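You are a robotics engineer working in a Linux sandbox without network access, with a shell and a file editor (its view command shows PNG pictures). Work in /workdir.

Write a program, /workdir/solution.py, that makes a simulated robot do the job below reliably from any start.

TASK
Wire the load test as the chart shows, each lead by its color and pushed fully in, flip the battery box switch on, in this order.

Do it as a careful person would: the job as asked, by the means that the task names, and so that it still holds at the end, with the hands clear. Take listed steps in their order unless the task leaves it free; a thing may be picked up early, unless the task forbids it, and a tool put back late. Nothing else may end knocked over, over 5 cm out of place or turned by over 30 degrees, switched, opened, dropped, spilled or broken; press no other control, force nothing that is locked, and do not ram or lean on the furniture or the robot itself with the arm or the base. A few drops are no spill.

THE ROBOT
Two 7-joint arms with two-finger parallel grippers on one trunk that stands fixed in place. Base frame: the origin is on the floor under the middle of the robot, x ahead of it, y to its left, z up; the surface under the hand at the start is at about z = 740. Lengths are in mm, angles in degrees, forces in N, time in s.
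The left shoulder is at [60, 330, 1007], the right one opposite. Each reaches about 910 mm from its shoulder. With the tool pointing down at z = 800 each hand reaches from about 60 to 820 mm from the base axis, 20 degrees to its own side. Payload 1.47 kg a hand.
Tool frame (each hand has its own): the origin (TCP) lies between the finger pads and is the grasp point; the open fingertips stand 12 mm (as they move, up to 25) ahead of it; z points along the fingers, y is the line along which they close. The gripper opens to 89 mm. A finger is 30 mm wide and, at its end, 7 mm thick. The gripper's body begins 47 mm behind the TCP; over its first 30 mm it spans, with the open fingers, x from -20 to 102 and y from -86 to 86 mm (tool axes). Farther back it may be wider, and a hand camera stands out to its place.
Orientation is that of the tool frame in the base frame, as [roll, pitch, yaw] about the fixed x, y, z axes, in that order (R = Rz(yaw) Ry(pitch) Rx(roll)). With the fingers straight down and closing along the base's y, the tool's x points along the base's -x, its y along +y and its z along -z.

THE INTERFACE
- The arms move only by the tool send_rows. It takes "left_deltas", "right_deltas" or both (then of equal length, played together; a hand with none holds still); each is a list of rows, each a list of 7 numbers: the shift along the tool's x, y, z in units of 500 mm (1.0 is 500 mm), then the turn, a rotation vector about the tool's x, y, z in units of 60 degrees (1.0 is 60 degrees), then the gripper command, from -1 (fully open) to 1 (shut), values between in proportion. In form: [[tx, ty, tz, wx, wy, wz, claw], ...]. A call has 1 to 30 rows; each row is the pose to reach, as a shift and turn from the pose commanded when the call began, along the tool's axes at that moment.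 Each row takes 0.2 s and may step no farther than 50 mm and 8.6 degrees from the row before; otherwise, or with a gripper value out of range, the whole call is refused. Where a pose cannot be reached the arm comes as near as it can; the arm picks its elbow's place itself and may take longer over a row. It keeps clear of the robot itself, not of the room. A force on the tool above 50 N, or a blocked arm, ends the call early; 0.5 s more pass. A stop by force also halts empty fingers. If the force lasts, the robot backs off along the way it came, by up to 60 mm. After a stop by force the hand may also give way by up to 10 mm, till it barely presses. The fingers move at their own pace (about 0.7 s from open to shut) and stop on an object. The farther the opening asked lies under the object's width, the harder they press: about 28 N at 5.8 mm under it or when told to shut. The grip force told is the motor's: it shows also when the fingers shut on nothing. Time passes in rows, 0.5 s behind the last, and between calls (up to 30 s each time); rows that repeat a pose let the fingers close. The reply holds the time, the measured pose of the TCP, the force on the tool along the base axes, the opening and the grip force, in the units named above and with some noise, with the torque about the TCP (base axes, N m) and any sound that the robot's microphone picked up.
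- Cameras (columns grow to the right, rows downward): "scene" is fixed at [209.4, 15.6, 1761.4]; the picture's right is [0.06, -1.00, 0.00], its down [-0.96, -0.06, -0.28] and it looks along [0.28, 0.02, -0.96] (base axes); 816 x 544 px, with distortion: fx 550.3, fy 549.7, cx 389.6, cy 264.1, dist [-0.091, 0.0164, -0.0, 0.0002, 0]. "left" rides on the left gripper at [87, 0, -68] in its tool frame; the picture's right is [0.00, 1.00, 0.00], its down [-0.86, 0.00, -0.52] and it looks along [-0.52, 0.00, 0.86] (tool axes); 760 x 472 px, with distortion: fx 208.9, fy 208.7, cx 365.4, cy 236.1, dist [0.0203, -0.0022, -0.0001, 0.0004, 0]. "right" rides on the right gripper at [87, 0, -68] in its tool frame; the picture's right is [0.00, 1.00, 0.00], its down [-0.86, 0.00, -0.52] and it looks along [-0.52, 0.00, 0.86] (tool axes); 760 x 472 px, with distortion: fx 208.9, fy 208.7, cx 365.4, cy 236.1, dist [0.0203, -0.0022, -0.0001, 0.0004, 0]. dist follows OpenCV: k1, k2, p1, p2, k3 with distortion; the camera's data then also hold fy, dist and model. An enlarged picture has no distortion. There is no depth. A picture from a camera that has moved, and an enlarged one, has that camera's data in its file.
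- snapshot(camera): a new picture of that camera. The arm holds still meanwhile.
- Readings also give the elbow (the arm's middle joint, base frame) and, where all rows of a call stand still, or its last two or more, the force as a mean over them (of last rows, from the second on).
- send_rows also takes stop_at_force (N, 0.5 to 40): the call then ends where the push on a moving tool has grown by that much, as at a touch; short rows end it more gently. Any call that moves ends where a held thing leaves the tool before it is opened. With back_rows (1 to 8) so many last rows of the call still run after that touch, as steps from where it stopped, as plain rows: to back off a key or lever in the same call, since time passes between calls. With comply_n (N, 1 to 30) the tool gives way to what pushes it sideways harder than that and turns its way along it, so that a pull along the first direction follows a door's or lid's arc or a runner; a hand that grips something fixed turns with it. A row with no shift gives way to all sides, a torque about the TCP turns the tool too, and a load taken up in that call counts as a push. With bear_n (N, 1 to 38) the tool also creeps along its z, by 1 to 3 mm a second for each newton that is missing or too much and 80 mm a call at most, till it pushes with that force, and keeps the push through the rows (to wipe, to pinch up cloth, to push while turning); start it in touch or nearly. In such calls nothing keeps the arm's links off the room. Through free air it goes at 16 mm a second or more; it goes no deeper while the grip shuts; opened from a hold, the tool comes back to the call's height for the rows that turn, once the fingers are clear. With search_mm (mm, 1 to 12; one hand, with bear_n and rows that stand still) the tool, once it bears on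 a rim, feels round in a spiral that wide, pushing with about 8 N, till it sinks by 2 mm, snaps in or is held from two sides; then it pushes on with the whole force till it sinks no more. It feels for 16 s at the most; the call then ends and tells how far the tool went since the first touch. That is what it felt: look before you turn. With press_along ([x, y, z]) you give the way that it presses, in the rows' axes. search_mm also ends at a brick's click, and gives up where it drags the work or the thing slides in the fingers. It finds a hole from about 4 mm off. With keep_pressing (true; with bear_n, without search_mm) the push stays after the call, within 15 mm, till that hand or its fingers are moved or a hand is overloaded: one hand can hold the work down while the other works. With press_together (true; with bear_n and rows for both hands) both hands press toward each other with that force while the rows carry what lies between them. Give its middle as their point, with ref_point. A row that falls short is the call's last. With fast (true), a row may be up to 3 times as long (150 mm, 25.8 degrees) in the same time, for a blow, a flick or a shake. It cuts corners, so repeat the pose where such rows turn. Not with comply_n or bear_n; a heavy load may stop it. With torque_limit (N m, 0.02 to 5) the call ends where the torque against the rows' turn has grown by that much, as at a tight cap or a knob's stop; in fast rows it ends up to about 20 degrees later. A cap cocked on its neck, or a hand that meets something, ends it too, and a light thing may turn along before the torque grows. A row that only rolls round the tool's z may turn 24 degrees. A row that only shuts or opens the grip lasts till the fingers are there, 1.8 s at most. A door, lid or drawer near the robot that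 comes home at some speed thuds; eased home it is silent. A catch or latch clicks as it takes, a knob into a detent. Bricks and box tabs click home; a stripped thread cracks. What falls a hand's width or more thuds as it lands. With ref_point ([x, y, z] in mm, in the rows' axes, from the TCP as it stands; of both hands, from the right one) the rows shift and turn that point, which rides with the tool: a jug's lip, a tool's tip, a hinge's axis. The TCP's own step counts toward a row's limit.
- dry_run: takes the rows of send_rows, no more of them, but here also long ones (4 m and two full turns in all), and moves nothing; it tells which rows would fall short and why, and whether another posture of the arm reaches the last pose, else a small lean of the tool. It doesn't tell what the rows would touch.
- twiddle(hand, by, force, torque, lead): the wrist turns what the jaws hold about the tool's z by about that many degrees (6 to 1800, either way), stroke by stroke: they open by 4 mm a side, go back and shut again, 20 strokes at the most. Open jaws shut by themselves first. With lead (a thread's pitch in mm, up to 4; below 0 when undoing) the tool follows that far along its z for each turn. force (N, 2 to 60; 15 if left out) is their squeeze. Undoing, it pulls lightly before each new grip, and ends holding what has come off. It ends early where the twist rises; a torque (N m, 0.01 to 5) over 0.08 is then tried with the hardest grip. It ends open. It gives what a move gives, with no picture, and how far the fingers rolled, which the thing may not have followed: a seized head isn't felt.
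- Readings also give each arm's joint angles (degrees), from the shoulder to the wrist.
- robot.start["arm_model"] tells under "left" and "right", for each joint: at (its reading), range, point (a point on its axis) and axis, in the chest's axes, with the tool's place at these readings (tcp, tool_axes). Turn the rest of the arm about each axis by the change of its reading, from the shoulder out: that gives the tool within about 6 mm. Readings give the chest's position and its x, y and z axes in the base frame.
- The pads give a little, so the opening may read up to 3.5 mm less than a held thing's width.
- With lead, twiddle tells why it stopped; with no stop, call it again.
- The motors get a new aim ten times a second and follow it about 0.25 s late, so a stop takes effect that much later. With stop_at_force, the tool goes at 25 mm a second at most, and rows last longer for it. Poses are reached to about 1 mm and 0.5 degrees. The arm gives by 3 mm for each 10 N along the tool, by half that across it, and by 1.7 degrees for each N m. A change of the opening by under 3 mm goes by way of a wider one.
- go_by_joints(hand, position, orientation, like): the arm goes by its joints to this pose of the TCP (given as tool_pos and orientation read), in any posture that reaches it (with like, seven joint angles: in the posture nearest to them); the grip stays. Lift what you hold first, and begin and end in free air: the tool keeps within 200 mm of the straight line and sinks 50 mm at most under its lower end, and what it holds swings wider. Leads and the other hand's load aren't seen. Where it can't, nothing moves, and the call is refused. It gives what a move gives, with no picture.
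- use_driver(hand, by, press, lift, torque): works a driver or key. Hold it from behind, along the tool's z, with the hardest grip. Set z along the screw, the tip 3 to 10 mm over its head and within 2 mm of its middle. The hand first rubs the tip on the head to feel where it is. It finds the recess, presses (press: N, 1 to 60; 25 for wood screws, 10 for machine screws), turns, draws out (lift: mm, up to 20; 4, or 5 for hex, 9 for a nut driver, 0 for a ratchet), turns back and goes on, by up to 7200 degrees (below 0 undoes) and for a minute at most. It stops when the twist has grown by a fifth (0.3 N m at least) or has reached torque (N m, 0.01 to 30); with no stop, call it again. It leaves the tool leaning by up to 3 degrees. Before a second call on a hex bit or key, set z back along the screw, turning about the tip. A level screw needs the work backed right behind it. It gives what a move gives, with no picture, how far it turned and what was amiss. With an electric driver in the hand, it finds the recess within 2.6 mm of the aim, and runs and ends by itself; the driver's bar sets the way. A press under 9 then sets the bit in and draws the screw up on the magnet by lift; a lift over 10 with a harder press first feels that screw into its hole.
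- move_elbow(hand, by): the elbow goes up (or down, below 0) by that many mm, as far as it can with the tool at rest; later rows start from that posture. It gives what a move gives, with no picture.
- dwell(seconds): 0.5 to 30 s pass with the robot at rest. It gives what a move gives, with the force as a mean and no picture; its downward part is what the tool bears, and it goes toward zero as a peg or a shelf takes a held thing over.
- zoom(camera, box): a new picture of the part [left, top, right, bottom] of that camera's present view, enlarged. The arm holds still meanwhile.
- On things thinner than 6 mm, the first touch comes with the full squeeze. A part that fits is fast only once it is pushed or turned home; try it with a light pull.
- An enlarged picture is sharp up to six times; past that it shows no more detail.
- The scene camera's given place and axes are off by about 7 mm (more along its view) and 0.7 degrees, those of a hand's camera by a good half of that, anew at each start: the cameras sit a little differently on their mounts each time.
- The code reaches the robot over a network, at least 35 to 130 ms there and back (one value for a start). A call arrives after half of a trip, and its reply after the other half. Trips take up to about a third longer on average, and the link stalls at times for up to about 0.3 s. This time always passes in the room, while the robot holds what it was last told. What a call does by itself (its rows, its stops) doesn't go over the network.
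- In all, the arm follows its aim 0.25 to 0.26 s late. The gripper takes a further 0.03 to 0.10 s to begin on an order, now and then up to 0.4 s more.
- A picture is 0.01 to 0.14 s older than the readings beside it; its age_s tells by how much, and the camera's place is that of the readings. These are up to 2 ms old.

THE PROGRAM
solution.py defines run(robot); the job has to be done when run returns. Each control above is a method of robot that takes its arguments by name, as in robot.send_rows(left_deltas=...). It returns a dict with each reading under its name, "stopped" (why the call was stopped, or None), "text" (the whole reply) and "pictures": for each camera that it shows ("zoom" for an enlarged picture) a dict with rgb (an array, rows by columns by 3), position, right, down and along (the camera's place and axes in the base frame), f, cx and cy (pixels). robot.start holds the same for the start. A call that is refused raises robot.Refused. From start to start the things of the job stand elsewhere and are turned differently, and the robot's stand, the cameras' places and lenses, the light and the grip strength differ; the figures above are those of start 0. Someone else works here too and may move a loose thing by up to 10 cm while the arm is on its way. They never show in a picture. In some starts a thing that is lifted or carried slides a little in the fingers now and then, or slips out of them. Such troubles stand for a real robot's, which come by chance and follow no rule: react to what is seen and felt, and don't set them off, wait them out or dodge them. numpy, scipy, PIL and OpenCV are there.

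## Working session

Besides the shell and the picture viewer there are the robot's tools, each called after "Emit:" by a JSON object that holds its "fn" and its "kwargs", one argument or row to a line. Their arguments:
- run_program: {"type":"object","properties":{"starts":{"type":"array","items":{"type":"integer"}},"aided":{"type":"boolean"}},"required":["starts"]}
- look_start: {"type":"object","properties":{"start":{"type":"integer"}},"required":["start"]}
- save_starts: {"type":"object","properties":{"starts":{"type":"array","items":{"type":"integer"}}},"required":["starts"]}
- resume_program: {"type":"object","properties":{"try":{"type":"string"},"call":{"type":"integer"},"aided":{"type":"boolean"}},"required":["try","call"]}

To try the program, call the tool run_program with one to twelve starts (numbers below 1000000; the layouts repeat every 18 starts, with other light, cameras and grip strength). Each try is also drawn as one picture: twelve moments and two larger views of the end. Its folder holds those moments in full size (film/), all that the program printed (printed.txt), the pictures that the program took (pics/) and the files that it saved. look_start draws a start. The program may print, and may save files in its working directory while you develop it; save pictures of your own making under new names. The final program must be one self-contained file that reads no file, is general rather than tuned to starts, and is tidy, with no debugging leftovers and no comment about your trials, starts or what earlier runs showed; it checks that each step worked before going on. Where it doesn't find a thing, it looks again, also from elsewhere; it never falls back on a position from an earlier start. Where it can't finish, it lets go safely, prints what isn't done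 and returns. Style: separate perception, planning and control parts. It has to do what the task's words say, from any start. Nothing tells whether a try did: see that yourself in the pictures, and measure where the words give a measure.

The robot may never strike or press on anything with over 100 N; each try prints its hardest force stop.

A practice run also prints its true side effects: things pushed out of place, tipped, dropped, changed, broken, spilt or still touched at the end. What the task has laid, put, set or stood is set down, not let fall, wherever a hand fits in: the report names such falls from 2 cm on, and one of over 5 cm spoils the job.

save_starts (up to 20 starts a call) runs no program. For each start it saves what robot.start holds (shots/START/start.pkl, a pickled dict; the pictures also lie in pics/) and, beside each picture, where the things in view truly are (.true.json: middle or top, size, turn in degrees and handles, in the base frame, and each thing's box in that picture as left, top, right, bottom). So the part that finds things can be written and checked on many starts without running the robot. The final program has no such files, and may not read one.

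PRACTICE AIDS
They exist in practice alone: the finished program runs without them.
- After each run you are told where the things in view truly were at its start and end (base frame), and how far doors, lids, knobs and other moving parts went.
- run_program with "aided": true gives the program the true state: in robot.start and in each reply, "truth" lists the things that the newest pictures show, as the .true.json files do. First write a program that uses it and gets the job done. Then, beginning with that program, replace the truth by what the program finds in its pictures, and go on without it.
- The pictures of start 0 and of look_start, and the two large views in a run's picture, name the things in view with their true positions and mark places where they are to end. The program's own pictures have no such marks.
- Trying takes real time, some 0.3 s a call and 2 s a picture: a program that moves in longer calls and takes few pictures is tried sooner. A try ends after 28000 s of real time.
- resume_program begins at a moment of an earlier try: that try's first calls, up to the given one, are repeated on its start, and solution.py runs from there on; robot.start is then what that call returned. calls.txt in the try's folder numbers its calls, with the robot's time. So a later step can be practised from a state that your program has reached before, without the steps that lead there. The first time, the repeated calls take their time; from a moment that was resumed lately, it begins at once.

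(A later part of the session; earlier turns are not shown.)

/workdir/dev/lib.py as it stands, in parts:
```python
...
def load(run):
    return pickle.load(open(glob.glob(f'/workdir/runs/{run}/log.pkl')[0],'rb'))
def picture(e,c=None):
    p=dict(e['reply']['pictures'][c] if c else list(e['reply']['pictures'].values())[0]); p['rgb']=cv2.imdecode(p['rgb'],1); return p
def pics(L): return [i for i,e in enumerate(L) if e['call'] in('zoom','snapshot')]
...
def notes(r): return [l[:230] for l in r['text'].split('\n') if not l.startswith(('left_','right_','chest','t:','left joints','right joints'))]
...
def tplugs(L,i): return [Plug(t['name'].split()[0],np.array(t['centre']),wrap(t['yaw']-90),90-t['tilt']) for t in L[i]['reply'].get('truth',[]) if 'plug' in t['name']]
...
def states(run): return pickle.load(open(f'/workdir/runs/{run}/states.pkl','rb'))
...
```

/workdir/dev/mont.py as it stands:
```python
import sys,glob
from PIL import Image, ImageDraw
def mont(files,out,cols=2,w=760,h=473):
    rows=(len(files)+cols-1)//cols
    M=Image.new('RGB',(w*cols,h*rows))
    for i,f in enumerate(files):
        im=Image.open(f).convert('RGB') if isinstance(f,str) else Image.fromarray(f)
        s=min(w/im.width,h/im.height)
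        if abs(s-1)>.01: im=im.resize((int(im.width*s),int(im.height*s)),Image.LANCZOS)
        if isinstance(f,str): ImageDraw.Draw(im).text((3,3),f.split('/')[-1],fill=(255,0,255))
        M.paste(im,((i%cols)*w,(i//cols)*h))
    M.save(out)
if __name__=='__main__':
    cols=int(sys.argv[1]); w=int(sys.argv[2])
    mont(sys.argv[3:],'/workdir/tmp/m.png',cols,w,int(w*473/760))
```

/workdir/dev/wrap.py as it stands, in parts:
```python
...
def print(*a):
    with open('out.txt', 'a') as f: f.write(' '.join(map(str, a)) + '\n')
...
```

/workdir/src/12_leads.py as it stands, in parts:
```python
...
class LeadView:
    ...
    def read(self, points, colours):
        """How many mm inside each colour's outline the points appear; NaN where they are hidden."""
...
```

Emit:
{"fn": "run_program", "kwargs": {
  "starts": [54,57,59,62,64,67,68,71],
  "aided": true
}}

```text
start 54: the program ran to its end; ended at 907 s after 510 calls; force stops 0; side effects: none; picture: runs/010_start54/film.png
truly, at the start (base frame, mm): black banana lead middle [393.0, 176.0, 742.0]; black rig plug middle [507.0, 169.0, 745.0], turned 73.0 degrees; black rig plug middle [492.0, 119.0, 745.0], turned 73.0 degrees; red banana lead middle [407.0, 72.0, 742.0]; red rig plug middle [519.0, 46.0, 745.0], turned 64.0 degrees; red rig plug middle [495.0, 0.0, 745.0], turned 64.0 degrees; yellow banana lead middle [430.0, 274.0, 742.0]; yellow rig plug middle [541.0, 300.0, 745.0], turned 90.0 degrees; yellow rig plug middle [541.0, 248.0, 745.0], turned 90.0 degrees; orange banana lead middle [444.0, -211.0, 742.0]; orange rig plug middle [552.0, -174.0, 745.0], turned 96.0 degrees; orange rig plug middle [557.0, -226.0, 745.0], turned 96.0 degrees; blue banana lead middle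 [378.0, -35.0, 742.0]; blue rig plug middle [490.0, -56.0, 745.0], turned 66.0 degrees; blue rig plug middle [469.0, -104.0, 745.0], turned 66.0 degrees; battery box switch middle [624.0, 231.0, 827.0], turned to -12.0 degrees (shut -12.0, open 12.0)
truly, at the end (base frame, mm): black banana lead middle [500.0, 107.0, 760.0]; black rig plug middle [586.0, 213.0, 782.0], turned 87.0 degrees; black rig plug middle [602.0, 3.0, 782.0], turned 90.0 degrees; red banana lead middle [508.0, 190.0, 766.0]; red rig plug middle [601.0, 118.0, 782.0], turned 90.0 degrees; red rig plug middle [589.0, 252.0, 782.0], turned 87.0 degrees; yellow banana lead middle [508.0, 14.0, 764.0]; yellow rig plug middle [602.0, -37.0, 782.0], turned 90.0 degrees; yellow rig plug middle [602.0, 78.0, 782.0], turned 91.0 degrees; orange banana lead middle [495.0, -138.0, 762.0]; orange rig plug middle [602.0, -77.0, 782.0], turned 90.0 degrees; orange rig plug middle [600.0, -198.0, 782.0], turned 90.0 degrees; blue banana lead middle [494.0, -177.0, 763.0]; blue rig plug middle [602.0, -117.0, 782.0], turned 90.0 degrees; blue rig plug middle [600.0, -238.0, 782.0], turned 90.0 degrees; battery box switch middle [624.0, 230.0, 827.0], turned to 12.0 degrees (shut -12.0, open 12.0)
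truly, parts that move: battery box switch turns from -12 (shut) to 12 (open) degrees: -12 at the start, -12 to 12 on the way, 12 at the end

start 57: the program ran to its end; ended at 879 s after 509 calls; force stops 0; side effects: none; picture: runs/010_start57/film.png
truly, at the start (base frame, mm): black banana lead middle [300.0, 117.0, 742.0]; black rig plug middle [411.0, 141.0, 745.0], turned 89.0 degrees; black rig plug middle [410.0, 89.0, 745.0], turned 89.0 degrees; red banana lead middle [332.0, -26.0, 746.0]; red rig plug middle [436.0, 16.0, 745.0], turned 100.0 degrees; red rig plug middle [445.0, -35.0, 745.0], turned 99.0 degrees; yellow banana lead middle [299.0, 200.0, 742.0]; yellow rig plug middle [381.0, 279.0, 745.0], turned 121.0 degrees; yellow rig plug middle [408.0, 234.0, 745.0], turned 121.0 degrees; orange banana lead middle [266.0, -132.0, 742.0]; orange rig plug middle [375.0, -165.0, 745.0], turned 60.0 degrees; orange rig plug middle [349.0, -210.0, 745.0], turned 60.0 degrees; blue banana lead middle [260.0, -38.0, 742.0]; blue rig plug middle [373.0, -54.0, 745.0], turned 69.0 degrees; blue rig plug middle [354.0, -102.0, 745.0], turned 69.0 degrees; battery box switch middle [508.0, 234.0, 827.0], turned to -12.0 degrees (shut -12.0, open 12.0)
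truly, at the end (base frame, mm): black banana lead middle [393.0, 94.0, 761.0]; black rig plug middle [477.0, 207.0, 782.0], turned 102.0 degrees; black rig plug middle [501.0, 2.0, 782.0], turned 90.0 degrees; red banana lead middle [378.0, 167.0, 764.0]; red rig plug middle [469.0, 246.0, 782.0], turned 102.0 degrees; red rig plug middle [496.0, 122.0, 782.0], turned 95.0 degrees; yellow banana lead middle [410.0, 12.0, 765.0]; yellow rig plug middle [502.0, -38.0, 782.0], turned 90.0 degrees; yellow rig plug middle [500.0, 83.0, 782.0], turned 94.0 degrees; orange banana lead middle [379.0, -127.0, 762.0]; orange rig plug middle [502.0, -78.0, 782.0], turned 90.0 degrees; orange rig plug middle [466.0, -196.0, 782.0], turned 90.0 degrees; blue banana lead middle [379.0, -163.0, 764.0]; blue rig plug middle [502.0, -118.0, 782.0], turned 90.0 degrees; blue rig plug middle [466.0, -236.0, 782.0], turned 90.0 degrees; battery box switch middle [508.0, 233.0, 827.0], turned to 12.0 degrees (shut -12.0, open 12.0)
truly, parts that move: battery box switch turns from -12 (shut) to 12 (open) degrees: -12 at the start, -12 to 12 on the way, 12 at the end

start 59: the program ran to its end; ended at 1097 s after 614 calls; force stops 0; side effects: none; picture: runs/010_start59/film.png
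truly, at the start (base frame, mm): black banana lead middle [329.0, 194.0, 743.0]; black rig plug middle [428.0, 234.0, 746.0], turned 93.0 degrees; black rig plug middle [447.0, 191.0, 745.0], turned 101.0 degrees; red banana lead middle [400.0, 82.0, 742.0]; red rig plug middle [496.0, 124.0, 745.0], turned 115.0 degrees; red rig plug middle [518.0, 76.0, 745.0], turned 115.0 degrees; yellow banana lead middle [343.0, 257.0, 743.0]; yellow rig plug middle [428.0, 335.0, 745.0], turned 122.0 degrees; yellow rig plug middle [450.0, 289.0, 745.0], turned 121.0 degrees; orange banana lead middle [336.0, -128.0, 742.0]; orange rig plug middle [439.0, -79.0, 745.0], turned 103.0 degrees; orange rig plug middle [451.0, -129.0, 745.0], turned 103.0 degrees; blue banana lead middle [316.0, 34.0, 742.0]; blue rig plug middle [430.0, 26.0, 745.0], turned 73.0 degrees; blue rig plug middle [414.0, -23.0, 745.0], turned 73.0 degrees; battery box switch middle [571.0, 323.0, 827.0], turned to -12.0 degrees (shut -12.0, open 12.0)
truly, at the end (base frame, mm): black banana lead middle [447.0, 198.0, 760.0]; black rig plug middle [535.0, 302.0, 782.0], turned 91.0 degrees; black rig plug middle [552.0, 102.0, 782.0], turned 90.0 degrees; red banana lead middle [491.0, 323.0, 765.0]; red rig plug middle [551.0, 218.0, 782.0], turned 90.0 degrees; red rig plug middle [535.0, 342.0, 782.0], turned 91.0 degrees; yellow banana lead middle [462.0, 108.0, 765.0]; yellow rig plug middle [552.0, 62.0, 782.0], turned 90.0 degrees; yellow rig plug middle [552.0, 177.0, 782.0], turned 91.0 degrees; orange banana lead middle [445.0, -38.0, 762.0]; orange rig plug middle [552.0, 22.0, 782.0], turned 90.0 degrees; orange rig plug middle [550.0, -100.0, 782.0], turned 90.0 degrees; blue banana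 lead middle [444.0, -79.0, 763.0]; blue rig plug middle [552.0, -18.0, 782.0], turned 90.0 degrees; blue rig plug middle [550.0, -140.0, 782.0], turned 90.0 degrees; battery box switch middle [571.0, 322.0, 827.0], turned to 12.0 degrees (shut -12.0, open 12.0)
truly, parts that move: battery box switch turns from -12 (shut) to 12 (open) degrees: -12 at the start, -12 to 12 on the way, 12 at the end

start 62: the program ran to its end; ended at 2266 s after 1453 calls; force stops 0; side effects: none; picture: runs/010_start62/film.png
truly, at the start (base frame, mm): black banana lead middle [500.0, 101.0, 742.0]; black rig plug middle [614.0, 89.0, 745.0], turned 71.0 degrees; black rig plug middle [597.0, 40.0, 745.0], turned 71.0 degrees; red banana lead middle [498.0, -11.0, 742.0]; red rig plug middle [612.0, -5.0, 745.0], turned 80.0 degrees; red rig plug middle [603.0, -56.0, 745.0], turned 80.0 degrees; yellow banana lead middle [480.0, 211.0, 742.0]; yellow rig plug middle [590.0, 241.0, 745.0], turned 92.0 degrees; yellow rig plug middle [592.0, 189.0, 745.0], turned 92.0 degrees; orange banana lead middle [426.0, -296.0, 743.0]; orange rig plug middle [502.0, -211.0, 746.0], turned 127.0 degrees; orange rig plug middle [532.0, -253.0, 745.0], turned 125.0 degrees; blue banana lead middle [505.0, -202.0, 742.0]; blue rig plug middle [605.0, -148.0, 745.0], turned 105.0 degrees; blue rig plug middle [619.0, -198.0, 745.0], turned 105.0 degrees; battery box switch middle [727.0, 173.0, 827.0], turned to -12.0 degrees (shut -12.0, open 12.0)
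truly, at the end (base frame, mm): black banana lead middle [598.0, 52.0, 762.0]; black rig plug middle [691.0, 151.0, 782.0], turned 93.0 degrees; black rig plug middle [700.0, -46.0, 782.0], turned 86.0 degrees; red banana lead middle [556.0, 120.0, 752.0]; red rig plug middle [690.0, 191.0, 782.0], turned 93.0 degrees; red rig plug middle [562.0, -44.0, 746.0], turned 13.0 degrees; yellow banana lead middle [550.0, 100.0, 751.0]; yellow rig plug middle [581.0, 239.0, 746.0], turned 132.0 degrees; yellow rig plug middle [693.0, 29.0, 780.0], turned 89.0 degrees; orange banana lead middle [423.0, -278.0, 743.0]; orange rig plug middle [545.0, -239.0, 746.0], turned 102.0 degrees; orange rig plug middle [512.0, -278.0, 746.0], turned 118.0 degrees; blue banana lead middle [586.0, -223.0, 762.0]; blue rig plug middle [692.0, -165.0, 782.0], turned 86.0 degrees; blue rig plug middle [692.0, -288.0, 782.0], turned 89.0 degrees; battery box switch middle [727.0, 173.0, 827.0], turned to -12.0 degrees (shut -12.0, open 12.0)
truly, parts that move: battery box switch turns from -12 (shut) to 12 (open) degrees: -12 at the start, -12 to -12 on the way, -12 at the end
solution.py:1252: RuntimeWarning: Mean of empty slice
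  print("   close", np.nanmean(view.read(stretch[None], [grasp.plug.colour])))

start 64: the program ran to its end; ended at 1555 s after 921 calls; force stops 0; side effects: none; picture: runs/010_start64/film.png
truly, at the start (base frame, mm): black banana lead middle [394.0, 187.0, 743.0]; black rig plug middle [489.0, 260.0, 745.0], turned 117.0 degrees; black rig plug middle [499.0, 209.0, 745.0], turned 120.0 degrees; red banana lead middle [370.0, 119.0, 745.0]; red rig plug middle [482.0, 146.0, 745.0], turned 91.0 degrees; red rig plug middle [481.0, 94.0, 745.0], turned 89.0 degrees; yellow banana lead middle [410.0, 362.0, 742.0]; yellow rig plug middle [524.0, 368.0, 745.0], turned 80.0 degrees; yellow rig plug middle [515.0, 317.0, 745.0], turned 80.0 degrees; orange banana lead middle [426.0, -89.0, 742.0]; orange rig plug middle [540.0, -83.0, 745.0], turned 80.0 degrees; orange rig plug middle [531.0, -134.0, 745.0], turned 80.0 degrees; blue banana lead middle [337.0, 59.0, 742.0]; blue rig plug middle [451.0, 60.0, 745.0], turned 77.0 degrees; blue rig plug middle [440.0, 10.0, 745.0], turned 77.0 degrees; battery box switch middle [603.0, 331.0, 827.0], turned to -12.0 degrees (shut -12.0, open 12.0)
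truly, at the end (base frame, mm): black banana lead middle [499.0, 223.0, 764.0]; black rig plug middle [569.0, 307.0, 782.0], turned 95.0 degrees; black rig plug middle [602.0, 103.0, 782.0], turned 90.0 degrees; red banana lead middle [479.0, 279.0, 763.0]; red rig plug middle [565.0, 347.0, 782.0], turned 95.0 degrees; red rig plug middle [596.0, 213.0, 782.0], turned 96.0 degrees; yellow banana lead middle [509.0, 104.0, 765.0]; yellow rig plug middle [602.0, 63.0, 782.0], turned 90.0 degrees; yellow rig plug middle [600.0, 173.0, 782.0], turned 95.0 degrees; orange banana lead middle [494.0, -32.0, 762.0]; orange rig plug middle [602.0, 23.0, 782.0], turned 90.0 degrees; orange rig plug middle [601.0, -92.0, 782.0], turned 88.0 degrees; blue banana lead middle [493.0, -73.0, 762.0]; blue rig plug middle [602.0, -17.0, 782.0], turned 90.0 degrees; blue rig plug middle [599.0, -132.0, 782.0], turned 87.0 degrees; battery box switch middle [603.0, 330.0, 827.0], turned to 12.0 degrees (shut -12.0, open 12.0)
truly, parts that move: battery box switch turns from -12 (shut) to 12 (open) degrees: -12 at the start, -12 to 12 on the way, 12 at the end

start 67: the program ran to its end; ended at 2310 s after 1469 calls; force stops 0; side effects: none; picture: runs/010_start67/film.png
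truly, at the start (base frame, mm): black banana lead middle [401.0, 244.0, 742.0]; black rig plug middle [515.0, 256.0, 745.0], turned 83.0 degrees; black rig plug middle [508.0, 205.0, 745.0], turned 83.0 degrees; red banana lead middle [377.0, 98.0, 742.0]; red rig plug middle [485.0, 137.0, 745.0], turned 97.0 degrees; red rig plug middle [491.0, 85.0, 745.0], turned 97.0 degrees; yellow banana lead middle [341.0, 348.0, 742.0]; yellow rig plug middle [454.0, 335.0, 745.0], turned 71.0 degrees; yellow rig plug middle [437.0, 286.0, 745.0], turned 71.0 degrees; orange banana lead middle [417.0, -87.0, 742.0]; orange rig plug middle [529.0, -62.0, 745.0], turned 90.0 degrees; orange rig plug middle [528.0, -114.0, 745.0], turned 90.0 degrees; blue banana lead middle [433.0, 29.0, 742.0]; blue rig plug middle [548.0, 29.0, 745.0], turned 77.0 degrees; blue rig plug middle [536.0, -21.0, 745.0], turned 77.0 degrees; battery box switch middle [633.0, 336.0, 827.0], turned to -12.0 degrees (shut -12.0, open 12.0)
truly, at the end (base frame, mm): black banana lead middle [501.0, 215.0, 761.0]; black rig plug middle [596.0, 316.0, 782.0], turned 89.0 degrees; black rig plug middle [598.0, 109.0, 782.0], turned 86.0 degrees; red banana lead middle [288.0, 68.0, 740.0]; red rig plug middle [388.0, 129.0, 746.0], turned 118.0 degrees; red rig plug middle [393.0, 90.0, 746.0], turned 111.0 degrees; yellow banana lead middle [455.0, 205.0, 752.0]; yellow rig plug middle [468.0, 344.0, 746.0], turned 152.0 degrees; yellow rig plug middle [597.0, 182.0, 782.0], turned 94.0 degrees; orange banana lead middle [417.0, -87.0, 742.0]; orange rig plug middle [529.0, -62.0, 745.0], turned 90.0 degrees; orange rig plug middle [528.0, -114.0, 745.0], turned 90.0 degrees; blue banana lead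 middle [433.0, 27.0, 742.0]; blue rig plug middle [548.0, 29.0, 745.0], turned 77.0 degrees; blue rig plug middle [536.0, -21.0, 745.0], turned 77.0 degrees; battery box switch middle [633.0, 336.0, 827.0], turned to -12.0 degrees (shut -12.0, open 12.0)
truly, parts that move: battery box switch turns from -12 (shut) to 12 (open) degrees: -12 at the start, -12 to -12 on the way, -12 at the end
solution.py:1252: RuntimeWarning: Mean of empty slice
  print("   close", np.nanmean(view.read(stretch[None], [grasp.plug.colour])))

start 68: the program ran to its end; ended at 2832 s after 1889 calls; force stops 0; side effects: none; picture: runs/010_start68/film.png
truly, at the start (base frame, mm): black banana lead middle [525.0, 129.0, 742.0]; black rig plug middle [635.0, 152.0, 745.0], turned 94.0 degrees; black rig plug middle [636.0, 107.0, 745.0], turned 90.0 degrees; red banana lead middle [501.0, -25.0, 742.0]; red rig plug middle [602.0, 28.0, 745.0], turned 104.0 degrees; red rig plug middle [615.0, -23.0, 745.0], turned 104.0 degrees; yellow banana lead middle [493.0, 202.0, 742.0]; yellow rig plug middle [606.0, 249.0, 745.0], turned 107.0 degrees; yellow rig plug middle [597.0, 200.0, 745.0], turned 104.0 degrees; orange banana lead middle [446.0, -258.0, 742.0]; orange rig plug middle [529.0, -180.0, 745.0], turned 120.0 degrees; orange rig plug middle [555.0, -225.0, 745.0], turned 120.0 degrees; blue banana lead middle [521.0, -139.0, 742.0]; blue rig plug middle [611.0, -69.0, 745.0], turned 115.0 degrees; blue rig plug middle [633.0, -116.0, 745.0], turned 115.0 degrees; battery box switch middle [714.0, 227.0, 827.0], turned to -12.0 degrees (shut -12.0, open 12.0)
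truly, at the end (base frame, mm): black banana lead middle [596.0, 93.0, 762.0]; black rig plug middle [680.0, 203.0, 782.0], turned 95.0 degrees; black rig plug middle [702.0, -7.0, 782.0], turned 90.0 degrees; red banana lead middle [542.0, 167.0, 752.0]; red rig plug middle [677.0, 243.0, 782.0], turned 95.0 degrees; red rig plug middle [557.0, 7.0, 746.0], turned 22.0 degrees; yellow banana lead middle [523.0, 71.0, 753.0]; yellow rig plug middle [479.0, 194.0, 746.0], turned 128.0 degrees; yellow rig plug middle [695.0, 60.0, 782.0], turned 96.0 degrees; orange banana lead middle [593.0, -137.0, 763.0]; orange rig plug middle [701.0, -87.0, 782.0], turned 90.0 degrees; orange rig plug middle [699.0, -196.0, 782.0], turned 85.0 degrees; blue banana lead middle [591.0, -175.0, 762.0]; blue rig plug middle [702.0, -127.0, 782.0], turned 90.0 degrees; blue rig plug middle [695.0, -236.0, 782.0], turned 84.0 degrees; battery box switch middle [714.0, 227.0, 827.0], turned to -12.0 degrees (shut -12.0, open 12.0)
truly, parts that move: battery box switch turns from -12 (shut) to 12 (open) degrees: -12 at the start, -12 to -12 on the way, -12 at the end
solution.py:1252: RuntimeWarning: Mean of empty slice
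  print("   close", np.nanmean(view.read(stretch[None], [grasp.plug.colour])))

start 71: the program ran to its end; ended at 984 s after 553 calls; force stops 0; side effects: none; picture: runs/010_start71/film.png
truly, at the start (base frame, mm): black banana lead middle [484.0, 166.0, 742.0]; black rig plug middle [596.0, 146.0, 745.0], turned 66.0 degrees; black rig plug middle [575.0, 98.0, 745.0], turned 66.0 degrees; red banana lead middle [468.0, 15.0, 742.0]; red rig plug middle [581.0, 32.0, 745.0], turned 85.0 degrees; red rig plug middle [577.0, -20.0, 745.0], turned 85.0 degrees; yellow banana lead middle [448.0, 332.0, 742.0]; yellow rig plug middle [554.0, 289.0, 745.0], turned 55.0 degrees; yellow rig plug middle [524.0, 247.0, 745.0], turned 55.0 degrees; orange banana lead middle [378.0, -133.0, 744.0]; orange rig plug middle [486.0, -174.0, 745.0], turned 64.0 degrees; orange rig plug middle [453.0, -218.0, 745.0], turned 53.0 degrees; blue banana lead middle [408.0, -102.0, 742.0]; blue rig plug middle [514.0, -60.0, 745.0], turned 96.0 degrees; blue rig plug middle [522.0, -112.0, 745.0], turned 99.0 degrees; battery box switch middle [686.0, 231.0, 827.0], turned to -12.0 degrees (shut -12.0, open 12.0)
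truly, at the end (base frame, mm): black banana lead middle [553.0, 111.0, 761.0]; black rig plug middle [650.0, 210.0, 782.0], turned 90.0 degrees; black rig plug middle [650.0, 6.0, 782.0], turned 85.0 degrees; red banana lead middle [545.0, 185.0, 762.0]; red rig plug middle [650.0, 250.0, 782.0], turned 90.0 degrees; red rig plug middle [652.0, 124.0, 782.0], turned 90.0 degrees; yellow banana lead middle [557.0, 20.0, 764.0]; yellow rig plug middle [647.0, -34.0, 782.0], turned 85.0 degrees; yellow rig plug middle [652.0, 84.0, 782.0], turned 90.0 degrees; orange banana lead middle [540.0, -134.0, 764.0]; orange rig plug middle [643.0, -74.0, 782.0], turned 85.0 degrees; orange rig plug middle [650.0, -198.0, 782.0], turned 90.0 degrees; blue banana lead middle [539.0, -177.0, 762.0]; blue rig plug middle [639.0, -113.0, 782.0], turned 85.0 degrees; blue rig plug middle [650.0, -238.0, 782.0], turned 90.0 degrees; battery box switch middle [686.0, 229.0, 827.0], turned to 12.0 degrees (shut -12.0, open 12.0)
truly, parts that move: battery box switch turns from -12 (shut) to 12 (open) degrees: -12 at the start, -12 to 12 on the way, 12 at the end
```

```bash
cd /workdir && cat > dev/sum.py <<'E'
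# a short account of runs: sum.py run...
import sys,re,glob
for run in sys.argv[1:]:
  for f in sorted(glob.glob(f'/workdir/runs/{run}/out.txt')):
    o=[]; n=0
    for l in open(f):
        l=l.rstrip()
        if l.startswith('loose'): n=l.count("('")
        elif l.startswith('=='):
            m=re.search(r"== (\d+) .*\] \('(\w)\w+', '(\w+)', (None|\(.*?\)), (-?[\d.]+), ([\d.]+), array\(\[(.*?)\]\), ([\d.]+)",l)
            if not m: o.append(f"{l.split()[1]}:-({n})"); continue
            k,h,c,s,a,op,d,lift=m.groups(); d=[int(float(x)) for x in d.split(',')]
            o.append(f"{k}:{h} {c[:3]}"+(f" sh{d[0]},{d[1]}" if s=='None' else '>'+s[2]+s.split("'")[3])+('' if a=='-8.0' else f" @{a[:-2]}")+(f" L{float(lift):.0f}" if float(lift)>48 else ''))
        elif l.startswith('inspect'): o.append('I['+' '.join(re.findall(r': (-?[\d.]+)',l))+']')
        elif not l.startswith(('   ','left ','right ')): o.append('<'+l.replace('wiring: ','').replace('the ','')[:58]+'>')
    print(f.split('/')[-2],' | '.join(o),'\n')
E
python dev/sum.py 010_start5[479] 010_start71 010_start64
```

```text
010_start54 0:l red sh-100,48 | 1:l bla>b- | 2:r bla>cIN- | 3:l yel sh-131,0 | 4:l yel sh-17,16 | 5:l red>aIN | 6:l red>b+ L48 | 7:r blu sh-59,24 | 8:r ora>cOUT+ | 9:r ora>l+ | 10:r blu>l- | 11:l blu>cOUT- | 12:l yel>aOUT | 13:l yel>cIN+ L56 | I[0.0 0.0 -0.8 -0.8 -0.4 -0.2 -0.2 -0.2 -0.4 -0.4] | <Done: all ten plugs are in, and switch is on.> | <real 1391 cpu 81> 

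010_start57 0:l red sh-70,-16 | 1:l bla>b- | 2:r bla>cIN- | 3:r blu sh-44,-136 | 4:r ora>l+ | 5:r ora>cOUT+ | 6:l yel sh-131,-72 | 7:l yel sh-27,-40 | 8:l red>b+ | 9:r red>aIN | 10:l yel>aOUT | 11:l yel>cIN+ L48 | 12:r blu>cOUT- | 13:r blu>l- | I[-1.4 -1.4 -1.0 -0.6 -0.8 -1.2 -1.2 -1.2 -0.2 -0.6] | <Done: all ten plugs are in, and switch is on.> | <real 1541 cpu 80> 

010_start59 0:l red sh-81,-32 | 1:l yel sh-123,-96 | 2:l blu sh-44,8 | 3:r blu sh-69,16 | 4:r ora>cOUT+ | 5:r ora>l+ | 6:r blu>l- | 7:l blu>cOUT- | 8:l yel sh-51,-16 | 9:l red>aIN | 10:l red>b+ | 11:l bla sh10,-24 @-51 | 12:l bla>cIN- | 13:r bla sh9,-16 | 14:l bla>b- | 15:r yel sh-79,-40 @4 | 16:l yel>aOUT | 17:l yel>cIN+ | I[-0.4 -0.6 -0.2 -0.6 -0.2 -0.2 -0.4 -0.4 -0.4 -0.4] | <Done: all ten plugs are in, and switch is on.> | <real 2049 cpu 114> 

010_start71 0:l red sh-106,8 | 1:l bla>b- | 2:r bla>cIN- | 3:l yel sh-32,24 | 4:l red>b+ | 5:r red>aIN | 6:r ora sh-42,8 | 7:r blu>l- | 8:l blu>cOUT- | 9:l yel>aOUT | 10:l yel>cIN+ | 11:r ora sh-75,56 @10 | 12:r ora sh2,32 @-43 | 13:r ora>cOUT+ | 14:r ora>l+ | I[-0.8 -0.6 -0.2 -0.4 -0.4 -0.4 -0.4 -0.4 -0.4 -0.8] | <Done: all ten plugs are in, and switch is on.> | <real 1626 cpu 82> 

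010_start64 0:l red sh-47,-16 | 1:l yel sh-113,24 | 2:l bla>b- | 3:l bla>cIN- | 4:l red>b+ @-5 | <left hand was stopped: stopped in row 11 (left hand): forc> | I[-0.8 -0.6] | 5:r blu sh-37,8 | 6:r ora>cOUT+ | 7:r ora>l+ | 8:r blu>l- | 9:l blu>cOUT- | 10:l red sh-69,40 | 11:l red sh-70,0 @-179 | 12:l red>b+ @-14 | 13:l yel sh12,16 @16 | 14:r red sh29,-8 | 15:r red sh5,0 | 16:r red sh8,8 | 17:l yel>aOUT | 18:l yel sh-115,-48 @-51 | 19:l yel>cIN+ | 20:r red sh8,8 | 21:r red sh1,0 | 22:r red sh3,0 | 23:r red sh5,8 | 24:r red sh8,0 | 25:r red sh10,8 @-14 | 26:r red sh12,0 | 27:r red sh3,8 | 28:l red>aIN | I[-0.8 -1.0 -0.8 -0.8 -0.4 -0.4 -0.4 -0.8 -0.2 -0.6] | <Done: all ten plugs are in, and switch is on.> | <real 2594 cpu 141> 
```

```bash
cd /workdir && python dev/sum.py 010_start6[278] | sed 's/I\[[^]]*\] | //g' | cut -c1-2000
```

```text
010_start62 0:r red sh-102,16 | 1:l bla>b- | 2:r bla>cIN- | 3:l yel sh-74,0 | 4:l red>b+ | 5:r red sh4,0 | 6:r red sh4,0 | 7:r red sh5,8 | 8:r red sh4,0 | 9:r red sh-2,0 | 10:r ora sh-30,-24 | 11:r blu>cOUT- | 12:r blu>l- | 13:l yel>aOUT @-17 | <plug didn't snap in> | 14:l yel>aOUT @-9 | <it is no longer where it was seen> | 15:l yel>aOUT @-9 | <it is no longer where it was seen> | 16:l yel>aOUT @-9 | <it is no longer where it was seen> | 17:l yel>aOUT @-9 | <it is no longer where it was seen> | 18:l yel>aOUT @-9 | <it is no longer where it was seen> | 19:l yel>aOUT @-9 | <it is no longer where it was seen> | 20:l yel>aOUT @-9 | <it is no longer where it was seen> | 21:l yel>aOUT @-9 | <it is no longer where it was seen> | 22:l yel>aOUT @-9 | <it is no longer where it was seen> | 23:l yel>aOUT @-9 | <it is no longer where it was seen> | 24:l yel>aOUT @-9 | <it is no longer where it was seen> | 25:l yel>aOUT @-9 | <it is no longer where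 it was seen> | 26:l yel>aOUT @-9 | <it is no longer where it was seen> | 27:l yel>aOUT @-9 | <it is no longer where it was seen> | 28:l yel>aOUT @-9 | <it is no longer where it was seen> | 29:l yel>aOUT @-9 | <it is no longer where it was seen> | 30:l yel>aOUT @-9 | <it is no longer where it was seen> | 31:l yel>aOUT @-9 | <it is no longer where it was seen> | 32:l yel>aOUT @-9 | <it is no longer where it was seen> | 33:l yel>aOUT @-9 | <it is no longer where it was seen> | 34:l yel>aOUT @-9 | <it is no longer where it was seen> | 35:l yel>aOUT @-9 | <it is no longer where it was seen> | 36:l yel>aOUT @-9 | <it is no longer where it was seen> | 37:l yel>aOUT @-9 | <it is no longer where it was seen> | 38:l yel>aOUT @-9 | <it is no longer where it was seen> | 39:l yel>aOUT @-9 | <it is no longer where it was seen> | 40:l yel>aOUT @-9 | <it is no longer where it was seen> | 41:l yel>aOUT @-9 | <it is no longer where it was seen> | 42:l yel>aOUT @-9 | <it is no longer where it was seen> | 43:l yel>aOUT @-9 | <it is no longer where it was

010_start67 0:l red sh-107,-24 | 1:l bla>b- | 2:l bla>cIN- | 3:l red sh-61,0 | 4:l yel>aOUT | <plug didn't snap in> | 5:l yel>aOUT @-9 | <it is no longer where it was seen> | 6:l yel>aOUT @-9 | <it is no longer where it was seen> | 7:l yel>aOUT @-9 | <it is no longer where it was seen> | 8:l yel>aOUT @-9 | <it is no longer where it was seen> | 9:l yel>aOUT @-9 | <it is no longer where it was seen> | 10:l yel>aOUT @-9 | <it is no longer where it was seen> | 11:l yel>aOUT @-9 | <it is no longer where it was seen> | 12:l yel>aOUT @-9 | <it is no longer where it was seen> | 13:l yel>aOUT @-9 | <it is no longer where it was seen> | 14:l yel>aOUT @-9 | <it is no longer where it was seen> | 15:l yel>aOUT @-9 | <it is no longer where it was seen>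 | 16:l yel>aOUT @-9 | <it is no longer where it was seen> | 17:l yel>aOUT @-9 | <it is no longer where it was seen> | 18:l yel>aOUT @-9 | <it is no longer where it was seen> | 19:l yel>aOUT @-9 | <it is no longer where it was seen> | 20:l yel>aOUT @-9 | <it is no longer where it was seen> | 21:l yel>aOUT @-9 | <it is no longer where it was seen> | 22:l yel>aOUT @-9 | <it is no longer where it was seen> | 23:l yel>aOUT @-9 | <it is no longer where it was seen> | 24:l yel>aOUT @-9 | <it is no longer where it was seen> | 25:l yel>aOUT @-9 | <it is no longer where it was seen> | 26:l yel>aOUT @-9 | <it is no longer where it was seen> | 27:l yel>aOUT @-9 | <it is no longer where it was seen> | 28:l yel>aOUT @-9 | <it is no longer where it was seen> | 29:l yel>aOUT @-9 | <it is no longer where it was seen> | 30:l yel>aOUT @-9 | <it is no longer where it was seen> | 31:l yel>aOUT @-9 | <it is no longer where it was seen> | 32:l yel>aOUT @-9 | <it is no longer where it was seen> | 33:l yel>aOUT @-9 | <it is no longer where it was seen> | 34:l yel>aOUT @-9 | <it is no longer where it was seen> | 35:l yel>aOUT @-9 | <it is no longer where it was seen> | 36:l yel>aOUT @-9 | <it is no longer where it was seen> | 37:l yel>aOUT @-9 | <it is no l

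010_start68 0:-(8) | 1:l red sh-60,-16 | 2:-(8) | 3:l bla>b- | 4:-(8) | 5:l yel sh-98,-104 @-139 | 6:l bla>cIN- | 7:l red>b+ | 8:-(5) | 9:l yel sh-32,-32 @-23 | <left hand was stopped: stopped in row 2 (left hand): force> | 10:l yel sh-33,-40 @-23 | 11:r red sh-9,8 | 12:-(6) | 13:r red sh5,0 | 14:-(6) | 15:r red sh-13,8 | 16:r red sh-2,8 | 17:r red sh1,8 | 18:r ora sh-36,-16 | 19:r ora sh-49,-40 @-43 | 20:-(5) | 21:r blu>l- | 22:-(5) | 23:r blu>cOUT- | 24:-(3) | 25:r ora>cOUT+ | 26:r ora>l+ | 27:l yel>aOUT | <plug didn't snap in> | 28:l yel>aOUT @-9 | <it is no longer where it was seen> | 29:l yel>aOUT @-9 | <it is no longer where it was seen> | 30:l yel>aOUT @-9 | <it is no longer where it was seen> | 31:-(1) | 32:l yel>aOUT @-9 | <it is no longer where it was seen> | 33:l yel>aOUT @-9 | <it is no longer where it was seen> | 34:l yel>aOUT @-9 | <it is no longer where it was seen> | 35:l yel>aOUT @-9 | <it is no longer where it was seen> | 36:l yel>aOUT @-9 | <it is no longer where it was seen> | 37:-(1) | 38:l yel>aOUT @-9 | <it is no longer where it was seen> | 39:l yel>aOUT @-9 | <it is no longer where it was seen> | 40:-(1) | 41:l yel>aOUT @-9 | <it is no longer where it was seen> | 42:-(1) | 43:l yel>aOUT @-9 | <it is no longer where it was seen> | 44:-(1) | 45:l yel>aOUT @-9 | <it is no longer where it was seen> | 46:-(1) | 47:l yel>aOUT @-9 | <it is no longer where it was seen> | 48:l yel>aOUT @-9 | <it is no longer where it was seen> | 49:-(1) | 50:l yel>aOUT @-9 | <it is no longer where it was seen> | 51:-(1) | 52:l yel>aOUT @-9 | <it is no longer where it was seen> | 53:-(1) | 54:l yel>aOUT @-9 | <it is no longer where it was seen> | 55:-(1) | 56:l yel>aOUT @-9 | <it is no longer where it was seen> | 57:l yel>aOUT @-9 | <it is no longer where it was seen> | 58:-(1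) | 59:l yel>aOUT @-9 | <it is no longer where it was seen> | 60:-(1) | 61:l yel>aOUT @-9 | <it is no longer where it was seen> | 62:l yel>aOUT @-9 | <it is no longer where it was seen> | 63:l yel
```

```bash
cd /workdir && for r in 62 67 68; do grep -B14 -A12 -m1 "didn't snap" runs/010_start$r/out.txt | grep -v -e '   box' -e '^loose' | cut -c1-200; echo; done; python - <<'E'
import re,glob
# forces per socket
import collections
D=collections.defaultdict(list)
for f in sorted(glob.glob('runs/010_*/out.txt')):
    for blk in open(f).read().split('== ')[1:]:
        m=re.search(r"\] \('(\w)\w+', '\w+', (\(.*?\)), (-?\d+)",blk.split('\n')[0]); b=re.findall(r"   b (-?[\d.]+) \[ *(-?[\d.]+).*?\] \[(.*?)\]",blk)
        if m and b:
            k=next((i for i,x in enumerate(b) if 'snap' in x[2]),None)
            D[m[2]].append(f"{m[1]}{m[3] if m[3]!='-8' else ''}:{k}/{b[-1][0]}")
for k,v in D.items(): print(k,' '.join(v))
E
```

```text
== 13 call 426 t 719.9 [('red', 'yellow', 'orange')] ('left', 'yellow', ('ammeter', 'OUT'), -17.0, 14.5, array([ 178., -155.,   36.]), 42.0)
   close [ 0.22  0.23 -0.  ] 0.1 1.0
   touch 0.0 [-0.4  0.3  1. ]
   gap 9.9
   line up [ 0.8   0.15 -0.  ] [-0.    0.45  0.  ] 9.9
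   a 13.3 [ 0.   -0.14 -0.09]
   b -2.5 [-1.49 -0.38  3.01] [] 0.1
   b -4.6 [-1.93 -0.1   2.69] [] 0.1
   b -6.0 [-2.33 -0.31  3.23] [] 0.1
   b -8.7 [-2.4  -0.02  3.37] [] 0.1
   b -10.5 [-2.18  0.24  3.62] [] 0.1
   b -12.8 [-3.31  0.07  4.62] [] 0.1
   b -14.7 [-3.17  0.76  4.76] [] 0.1
   b -16.5 [-4.08 -0.62  4.86] [] 0.1
wiring: the plug didn't snap in
inspect {('battery', '+'): -0.6, ('battery', '-'): -0.2, ('ammeter', 'OUT'): 6.6, ('converter', 'IN-'): -0.4, ('converter', 'OUT-'): -0.4, ('load', '-'): -1.4}
== 14 call 477 t 806.0 [('red', 'yellow', 'orange')] ('left', 'yellow', ('ammeter', 'OUT'), -9.0, 18.0, array([ 7., -3.,  0.]), 42.0)
   close 0.3147657
wiring: it is no longer where it was seen

== 4 call 164 t 270.8 [('yellow', 'red', 'orange', 'blue')] ('left', 'yellow', ('ammeter', 'OUT'), -8.0, 18.0, array([ 147., -102.,   36.]), 42.0)
   close [ 0.44  0.07 -0.01] -0.0 1.0
   touch 0.2 [-0.1  0.   0.1]
   gap 10.7
   line up [ 0.81 -0.12 -0.  ] [-0.02  0.45 -0.15] 10.7
   a 11.5 [-0.94  0.28  0.21]
   b 0.1 [-9.13 -0.32  2.82] [] 10.7
   b -2.6 [-8.05 -0.67  1.34] [] 10.7
   b -4.1 [-8.86 -1.55  2.55] [] 10.7
   b -5.7 [-7.82 -1.23  1.75] [] 10.7
   b -7.9 [-8.41 -0.49  1.62] [] 10.7
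   b -10.7 [-8.26 -1.05  1.45] [] 10.7
   b -13.4 [-7.27 -1.38  1.22] [] 10.7
   b -14.2 [-9.29 -0.41  1.92] [] 10.7
wiring: the plug didn't snap in
inspect {('battery', '-'): -0.4, ('ammeter', 'OUT'): 2.4, ('converter', 'IN-'): 0.0}
== 5 call 217 t 355.4 [('yellow', 'red', 'orange', 'blue')] ('left', 'yellow', ('ammeter', 'OUT'), -9.0, 18.0, array([ 2., -1.,  0.]), 42.0)
   close nan
wiring: it is no longer where it was seen

== 27 call 788 t 1241.1 [('red', 'yellow')] ('left', 'yellow', ('ammeter', 'OUT'), -8.0, 18.0, array([204., -22.,  36.]), 42.0)
   close [ 0.05  0.43 -0.01] -0.1 1.0
   touch 0.2 [-0.1  0.9 -0.1]
   gap 10.6
   line up [ 1.8   0.11 -0.  ] [-0.01  0.15 -0.15] 10.6
   a 13.4 [-3.77  0.82  1.44]
   b -1.3 [-9.11  0.53  2.66] [] 10.6
   b -2.9 [-9.11  0.44  2.38] [] 10.6
   b -4.7 [-9.46 -0.04  2.58] [] 10.6
   b -5.8 [-10.35  -0.44   3.43] [] 10.6
   b -8.7 [-8.92 -0.86  1.73] [] 10.6
   b -10.3 [-10.31  -0.47   3.76] [] 10.6
   b -13.7 [-9.59 -1.35  4.34] [] 10.6
   b -14.1 [-11.86  -1.54   3.69] [] 10.6
wiring: the plug didn't snap in
inspect {('battery', '+'): -0.2, ('battery', '-'): -0.2, ('ammeter', 'OUT'): 3.0, ('converter', 'IN-'): -1.0, ('converter', 'OUT+'): 0.0, ('converter', 'OUT-'): -0.4, ('load', '+'): -1.0, ('load', '-'
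== 28 call 842 t 1325.0 [('red', 'yellow')] ('left', 'yellow', ('ammeter', 'OUT'), -9.0, 18.0, array([ 3., -1.,  0.]), 42.0)
   close nan
wiring: it is no longer where it was seen

('battery', '-') l:0/-0.0 l:0/1.0 l:1/-3.7 l:0/0.8 l:0/0.7 l:0/0.2 l:0/0.2 l:0/-0.5
('converter', 'IN-') r:0/0.2 r:1/-0.7 l:0/-1.3 r:0/-7.3 l:0/0.1 l:2/-2.5 l:3/-1.3 r:0/-13.3
('ammeter', 'IN') l:0/-0.5 r:0/-12.9 l:0/-0.8 l:0/-0.5 r:0/-7.3
('battery', '+') l:0/0.3 l:0/0.0 l:0/1.3 l:0/-0.0 l-14:0/-0.1 l:0/0.3 l:0/0.2
('converter', 'OUT+') r:0/-3.1 r:0/-0.8 r:0/-0.8 r:0/-2.3 r:0/-0.4 r:0/-2.3
('load', '+') r:0/-0.3 r:0/-0.7 r:0/-2.1 r:0/-3.8 r:0/-5.5 r:0/-1.4
('load', '-') r:0/-0.5 r:0/-0.8 r:0/-16.5 r:0/-0.5 r:0/-8.2 r:0/-4.0 r:0/-0.2
('converter', 'OUT-') l:0/1.2 r:0/-1.2 l:0/-1.8 r:0/-6.4 l:0/-0.0 r:1/-4.6 l:1/-13.1
('ammeter', 'OUT') l:0/-1.8 l:1/-13.4 l:0/-2.6 l-17:None/-16.5 l:5/-11.7 l:None/-14.2 l:None/-14.1 l:0/-2.2
('converter', 'IN+') l:0/-0.6 l:0/-1.8 l:0/-0.4 l:0/-1.0 l:0/-0.8
```

```bash
cd /workdir && cat >> dev/lib.py <<'E'
def rows(L,a,b):
    for i in range(a,b):
        e=L[i]; r=e['reply']; k=e['kw']; h='left' if 'left_deltas' in k else 'right' if 'right_deltas' in k else None
        if h: print(i,h[0],r['t'],r[h+'_tool_pos'],r[h+'_orientation'],'F',r[h+'_wrist_force'],'T',r[h+'_ft_torque'],r[h+'_finger_gap'],'c' if 'comply_n' in k else '',[n[:70] for n in notes(r)] or '')
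        else: print(i,e['call'])
def lineup(L,S): return [i for i in pics(L) if i>=S['call']][2]
E
cat > tmp/a.py <<'E'
exec(open('dev/lib.py').read())
out=[]
for run,k in (('010_start62',13),('010_start67',4),('010_start68',27),('010_start54',12)):
    L=load(run); S=states(run)[k]; i=lineup(L,S); print(run); rows(L,i-1,i+6)
    j=[x for x in pics(L) if x<i][-1]
    for x in (j,i): print([(p.centre.tolist(),p.yaw,p.pitch) for p in tplugs(L,x) if p.colour=='yellow'])
    print(S['boxes']['ammeter'])
    out+=[picture(L[j])['rgb'],picture(L[i])['rgb']]
mont(out,'tmp/m.png',4,456,284)
E
python tmp/a.py
```

```text
010_start62
435 l 748.0 [649.7, 27.9, 804.2] [179.8, 8.0, -179.9] F [0.3, 0.1, -0.6] T [0.01, -0.01, 0.01] 9.9  
436 zoom
437 l 749.4 [657.4, 28.5, 805.8] [179.7, 8.0, -179.5] F [0.5, 0.6, 0.0] T [0.01, -0.01, 0.03] 9.9  
438 l 751.1 [662.9, 28.3, 805.8] [179.7, 8.0, -179.4] F [0.3, 0.6, 0.0] T [0.0, -0.03, -0.01] 9.9  
439 l 752.9 [672.7, 27.9, 808.3] [179.8, 8.1, -179.5] F [-0.6, 0.5, 2.2] T [0.01, -0.01, -0.03] 0.1 c 
440 l 754.3 [678.7, 28.6, 807.1] [179.8, 8.0, -179.4] F [-1.4, -0.1, 2.8] T [-0.01, 0.05, -0.02] 0.1  
441 l 755.5 [680.8, 28.3, 806.3] [179.8, 8.0, -179.5] F [-2.2, 1.0, 2.9] T [0.03, 0.02, 0.0] 0.1  
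[([583.0, 240.0, 746.0], -7.0, 0), ([526.0, 181.0, 745.0], -6.0, 0)]
[([582.0, 239.0, 746.0], 45.0, 0), ([673.0, 28.0, 780.0], -1.0, 0)]
(array([710.63,  47.03, 782.  ]), np.float64(0.2421481511281236))
010_start67
173 l 297.6 [545.4, 181.9, 805.6] [179.8, 7.9, -177.7] F [-0.6, -0.2, 0.3] T [0.01, 0.0, -0.01] 10.7  
174 zoom
175 l 298.9 [553.9, 182.7, 804.1] [-180.0, 8.3, -178.2] F [0.0, -0.6, 0.0] T [-0.02, -0.03, -0.01] 10.7  
176 l 300.7 [560.9, 183.4, 804.8] [-180.0, 8.3, -178.2] F [0.0, -0.2, 0.5] T [0.04, 0.04, 0.0] 10.7  
177 l 302.3 [566.4, 183.7, 804.4] [180.0, 8.2, -178.2] F [-3.2, -1.1, 1.2] T [0.0, 0.01, 0.0] 10.7 c 
178 l 303.9 [572.6, 182.9, 803.2] [-180.0, 7.7, -178.4] F [-8.2, -1.3, 1.4] T [0.01, 0.2, 0.02] 10.7  
179 l 305.1 [575.3, 182.3, 803.3] [-180.0, 7.7, -178.3] F [-8.3, -0.3, 1.0] T [-0.03, 0.22, 0.03] 10.7  
[([454.0, 335.0, 746.0], -19.0, 0), ([437.0, 286.0, 746.0], -20.0, 0)]
[([467.0, 343.0, 746.0], 47.0, 0), ([556.0, 182.0, 782.0], 3.0, 0)]
(array([594.64, 204.83, 782.  ]), np.float64(2.093409665860099))
010_start68
797 l 1267.4 [644.3, 62.0, 806.2] [179.9, 8.1, -176.4] F [-0.4, 0.1, -0.1] T [0.01, 0.0, 0.0] 10.6  
798 zoom
799 l 1268.6 [651.4, 62.5, 804.1] [179.9, 8.0, -176.4] F [0.0, 0.0, 0.0] T [0.02, 0.02, 0.02] 10.6  
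800 l 1270.4 [656.8, 62.1, 804.6] [-179.8, 7.9, -176.6] F [-4.5, 0.8, 0.9] T [0.02, 0.01, 0.06] 10.6  
801 l 1272.2 [665.9, 63.1, 804.6] [-179.8, 7.8, -176.6] F [-7.1, 1.7, 2.9] T [0.07, 0.08, 0.07] 10.6 c 
802 l 1273.5 [671.8, 60.6, 804.3] [-179.8, 7.5, -176.7] F [-9.7, 0.9, 2.8] T [0.0, 0.21, 0.1] 10.6  
803 l 1274.7 [673.4, 60.5, 804.4] [-179.7, 7.5, -176.7] F [-9.0, 0.3, 2.3] T [0.03, 0.16, 0.11] 10.6  
[([479.0, 194.0, 746.0], 38.0, 0), ([479.0, 87.0, 746.0], 20.0, 0)]
[([478.0, 194.0, 746.0], 38.0, 0), ([655.0, 63.0, 783.0], 4.0, 0)]
(array([691.95,  84.7 , 782.  ]), np.float64(3.439632533604705))
010_start54
434 l 767.6 [560.9, 77.8, 804.1] [-180.0, 8.0, -179.8] F [-0.2, 0.6, 0.3] T [0.0, -0.06, 0.0] 10.7  
435 zoom
436 l 769.2 [569.6, 79.3, 804.2] [-179.8, 8.5, -179.8] F [0.3, -0.3, 0.4] T [0.01, 0.0, -0.02] 10.7  
437 l 771.1 [577.1, 78.4, 804.5] [-179.7, 8.4, -179.9] F [-1.6, -1.8, 0.9] T [-0.05, 0.07, -0.08] 10.7  
438 l 772.7 [583.3, 78.6, 804.5] [179.9, 8.2, 179.8] F [-5.4, -0.1, 1.3] T [0.01, 0.08, -0.05] 10.7 c 
439 l 774.3 [590.7, 77.8, 804.4] [179.8, 8.0, 179.8] F [-7.7, 1.5, 1.8] T [0.0, 0.11, 0.02] 10.7  ['heard: snap']
440 l 775.6 [590.8, 77.8, 804.4] [179.7, 7.9, 179.7] F [-12.1, 2.1, 3.9] T [0.02, 0.2, 0.07] 10.7  
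[([505.0, 299.0, 746.0], -25.0, 0), ([403.0, 242.0, 745.0], -39.0, 0)]
[([504.0, 296.0, 746.0], 53.0, 0), ([572.0, 78.0, 781.0], 0.0, 0)]
(array([610.97,  97.72, 782.  ]), np.float64(0.05304601296035738))
```

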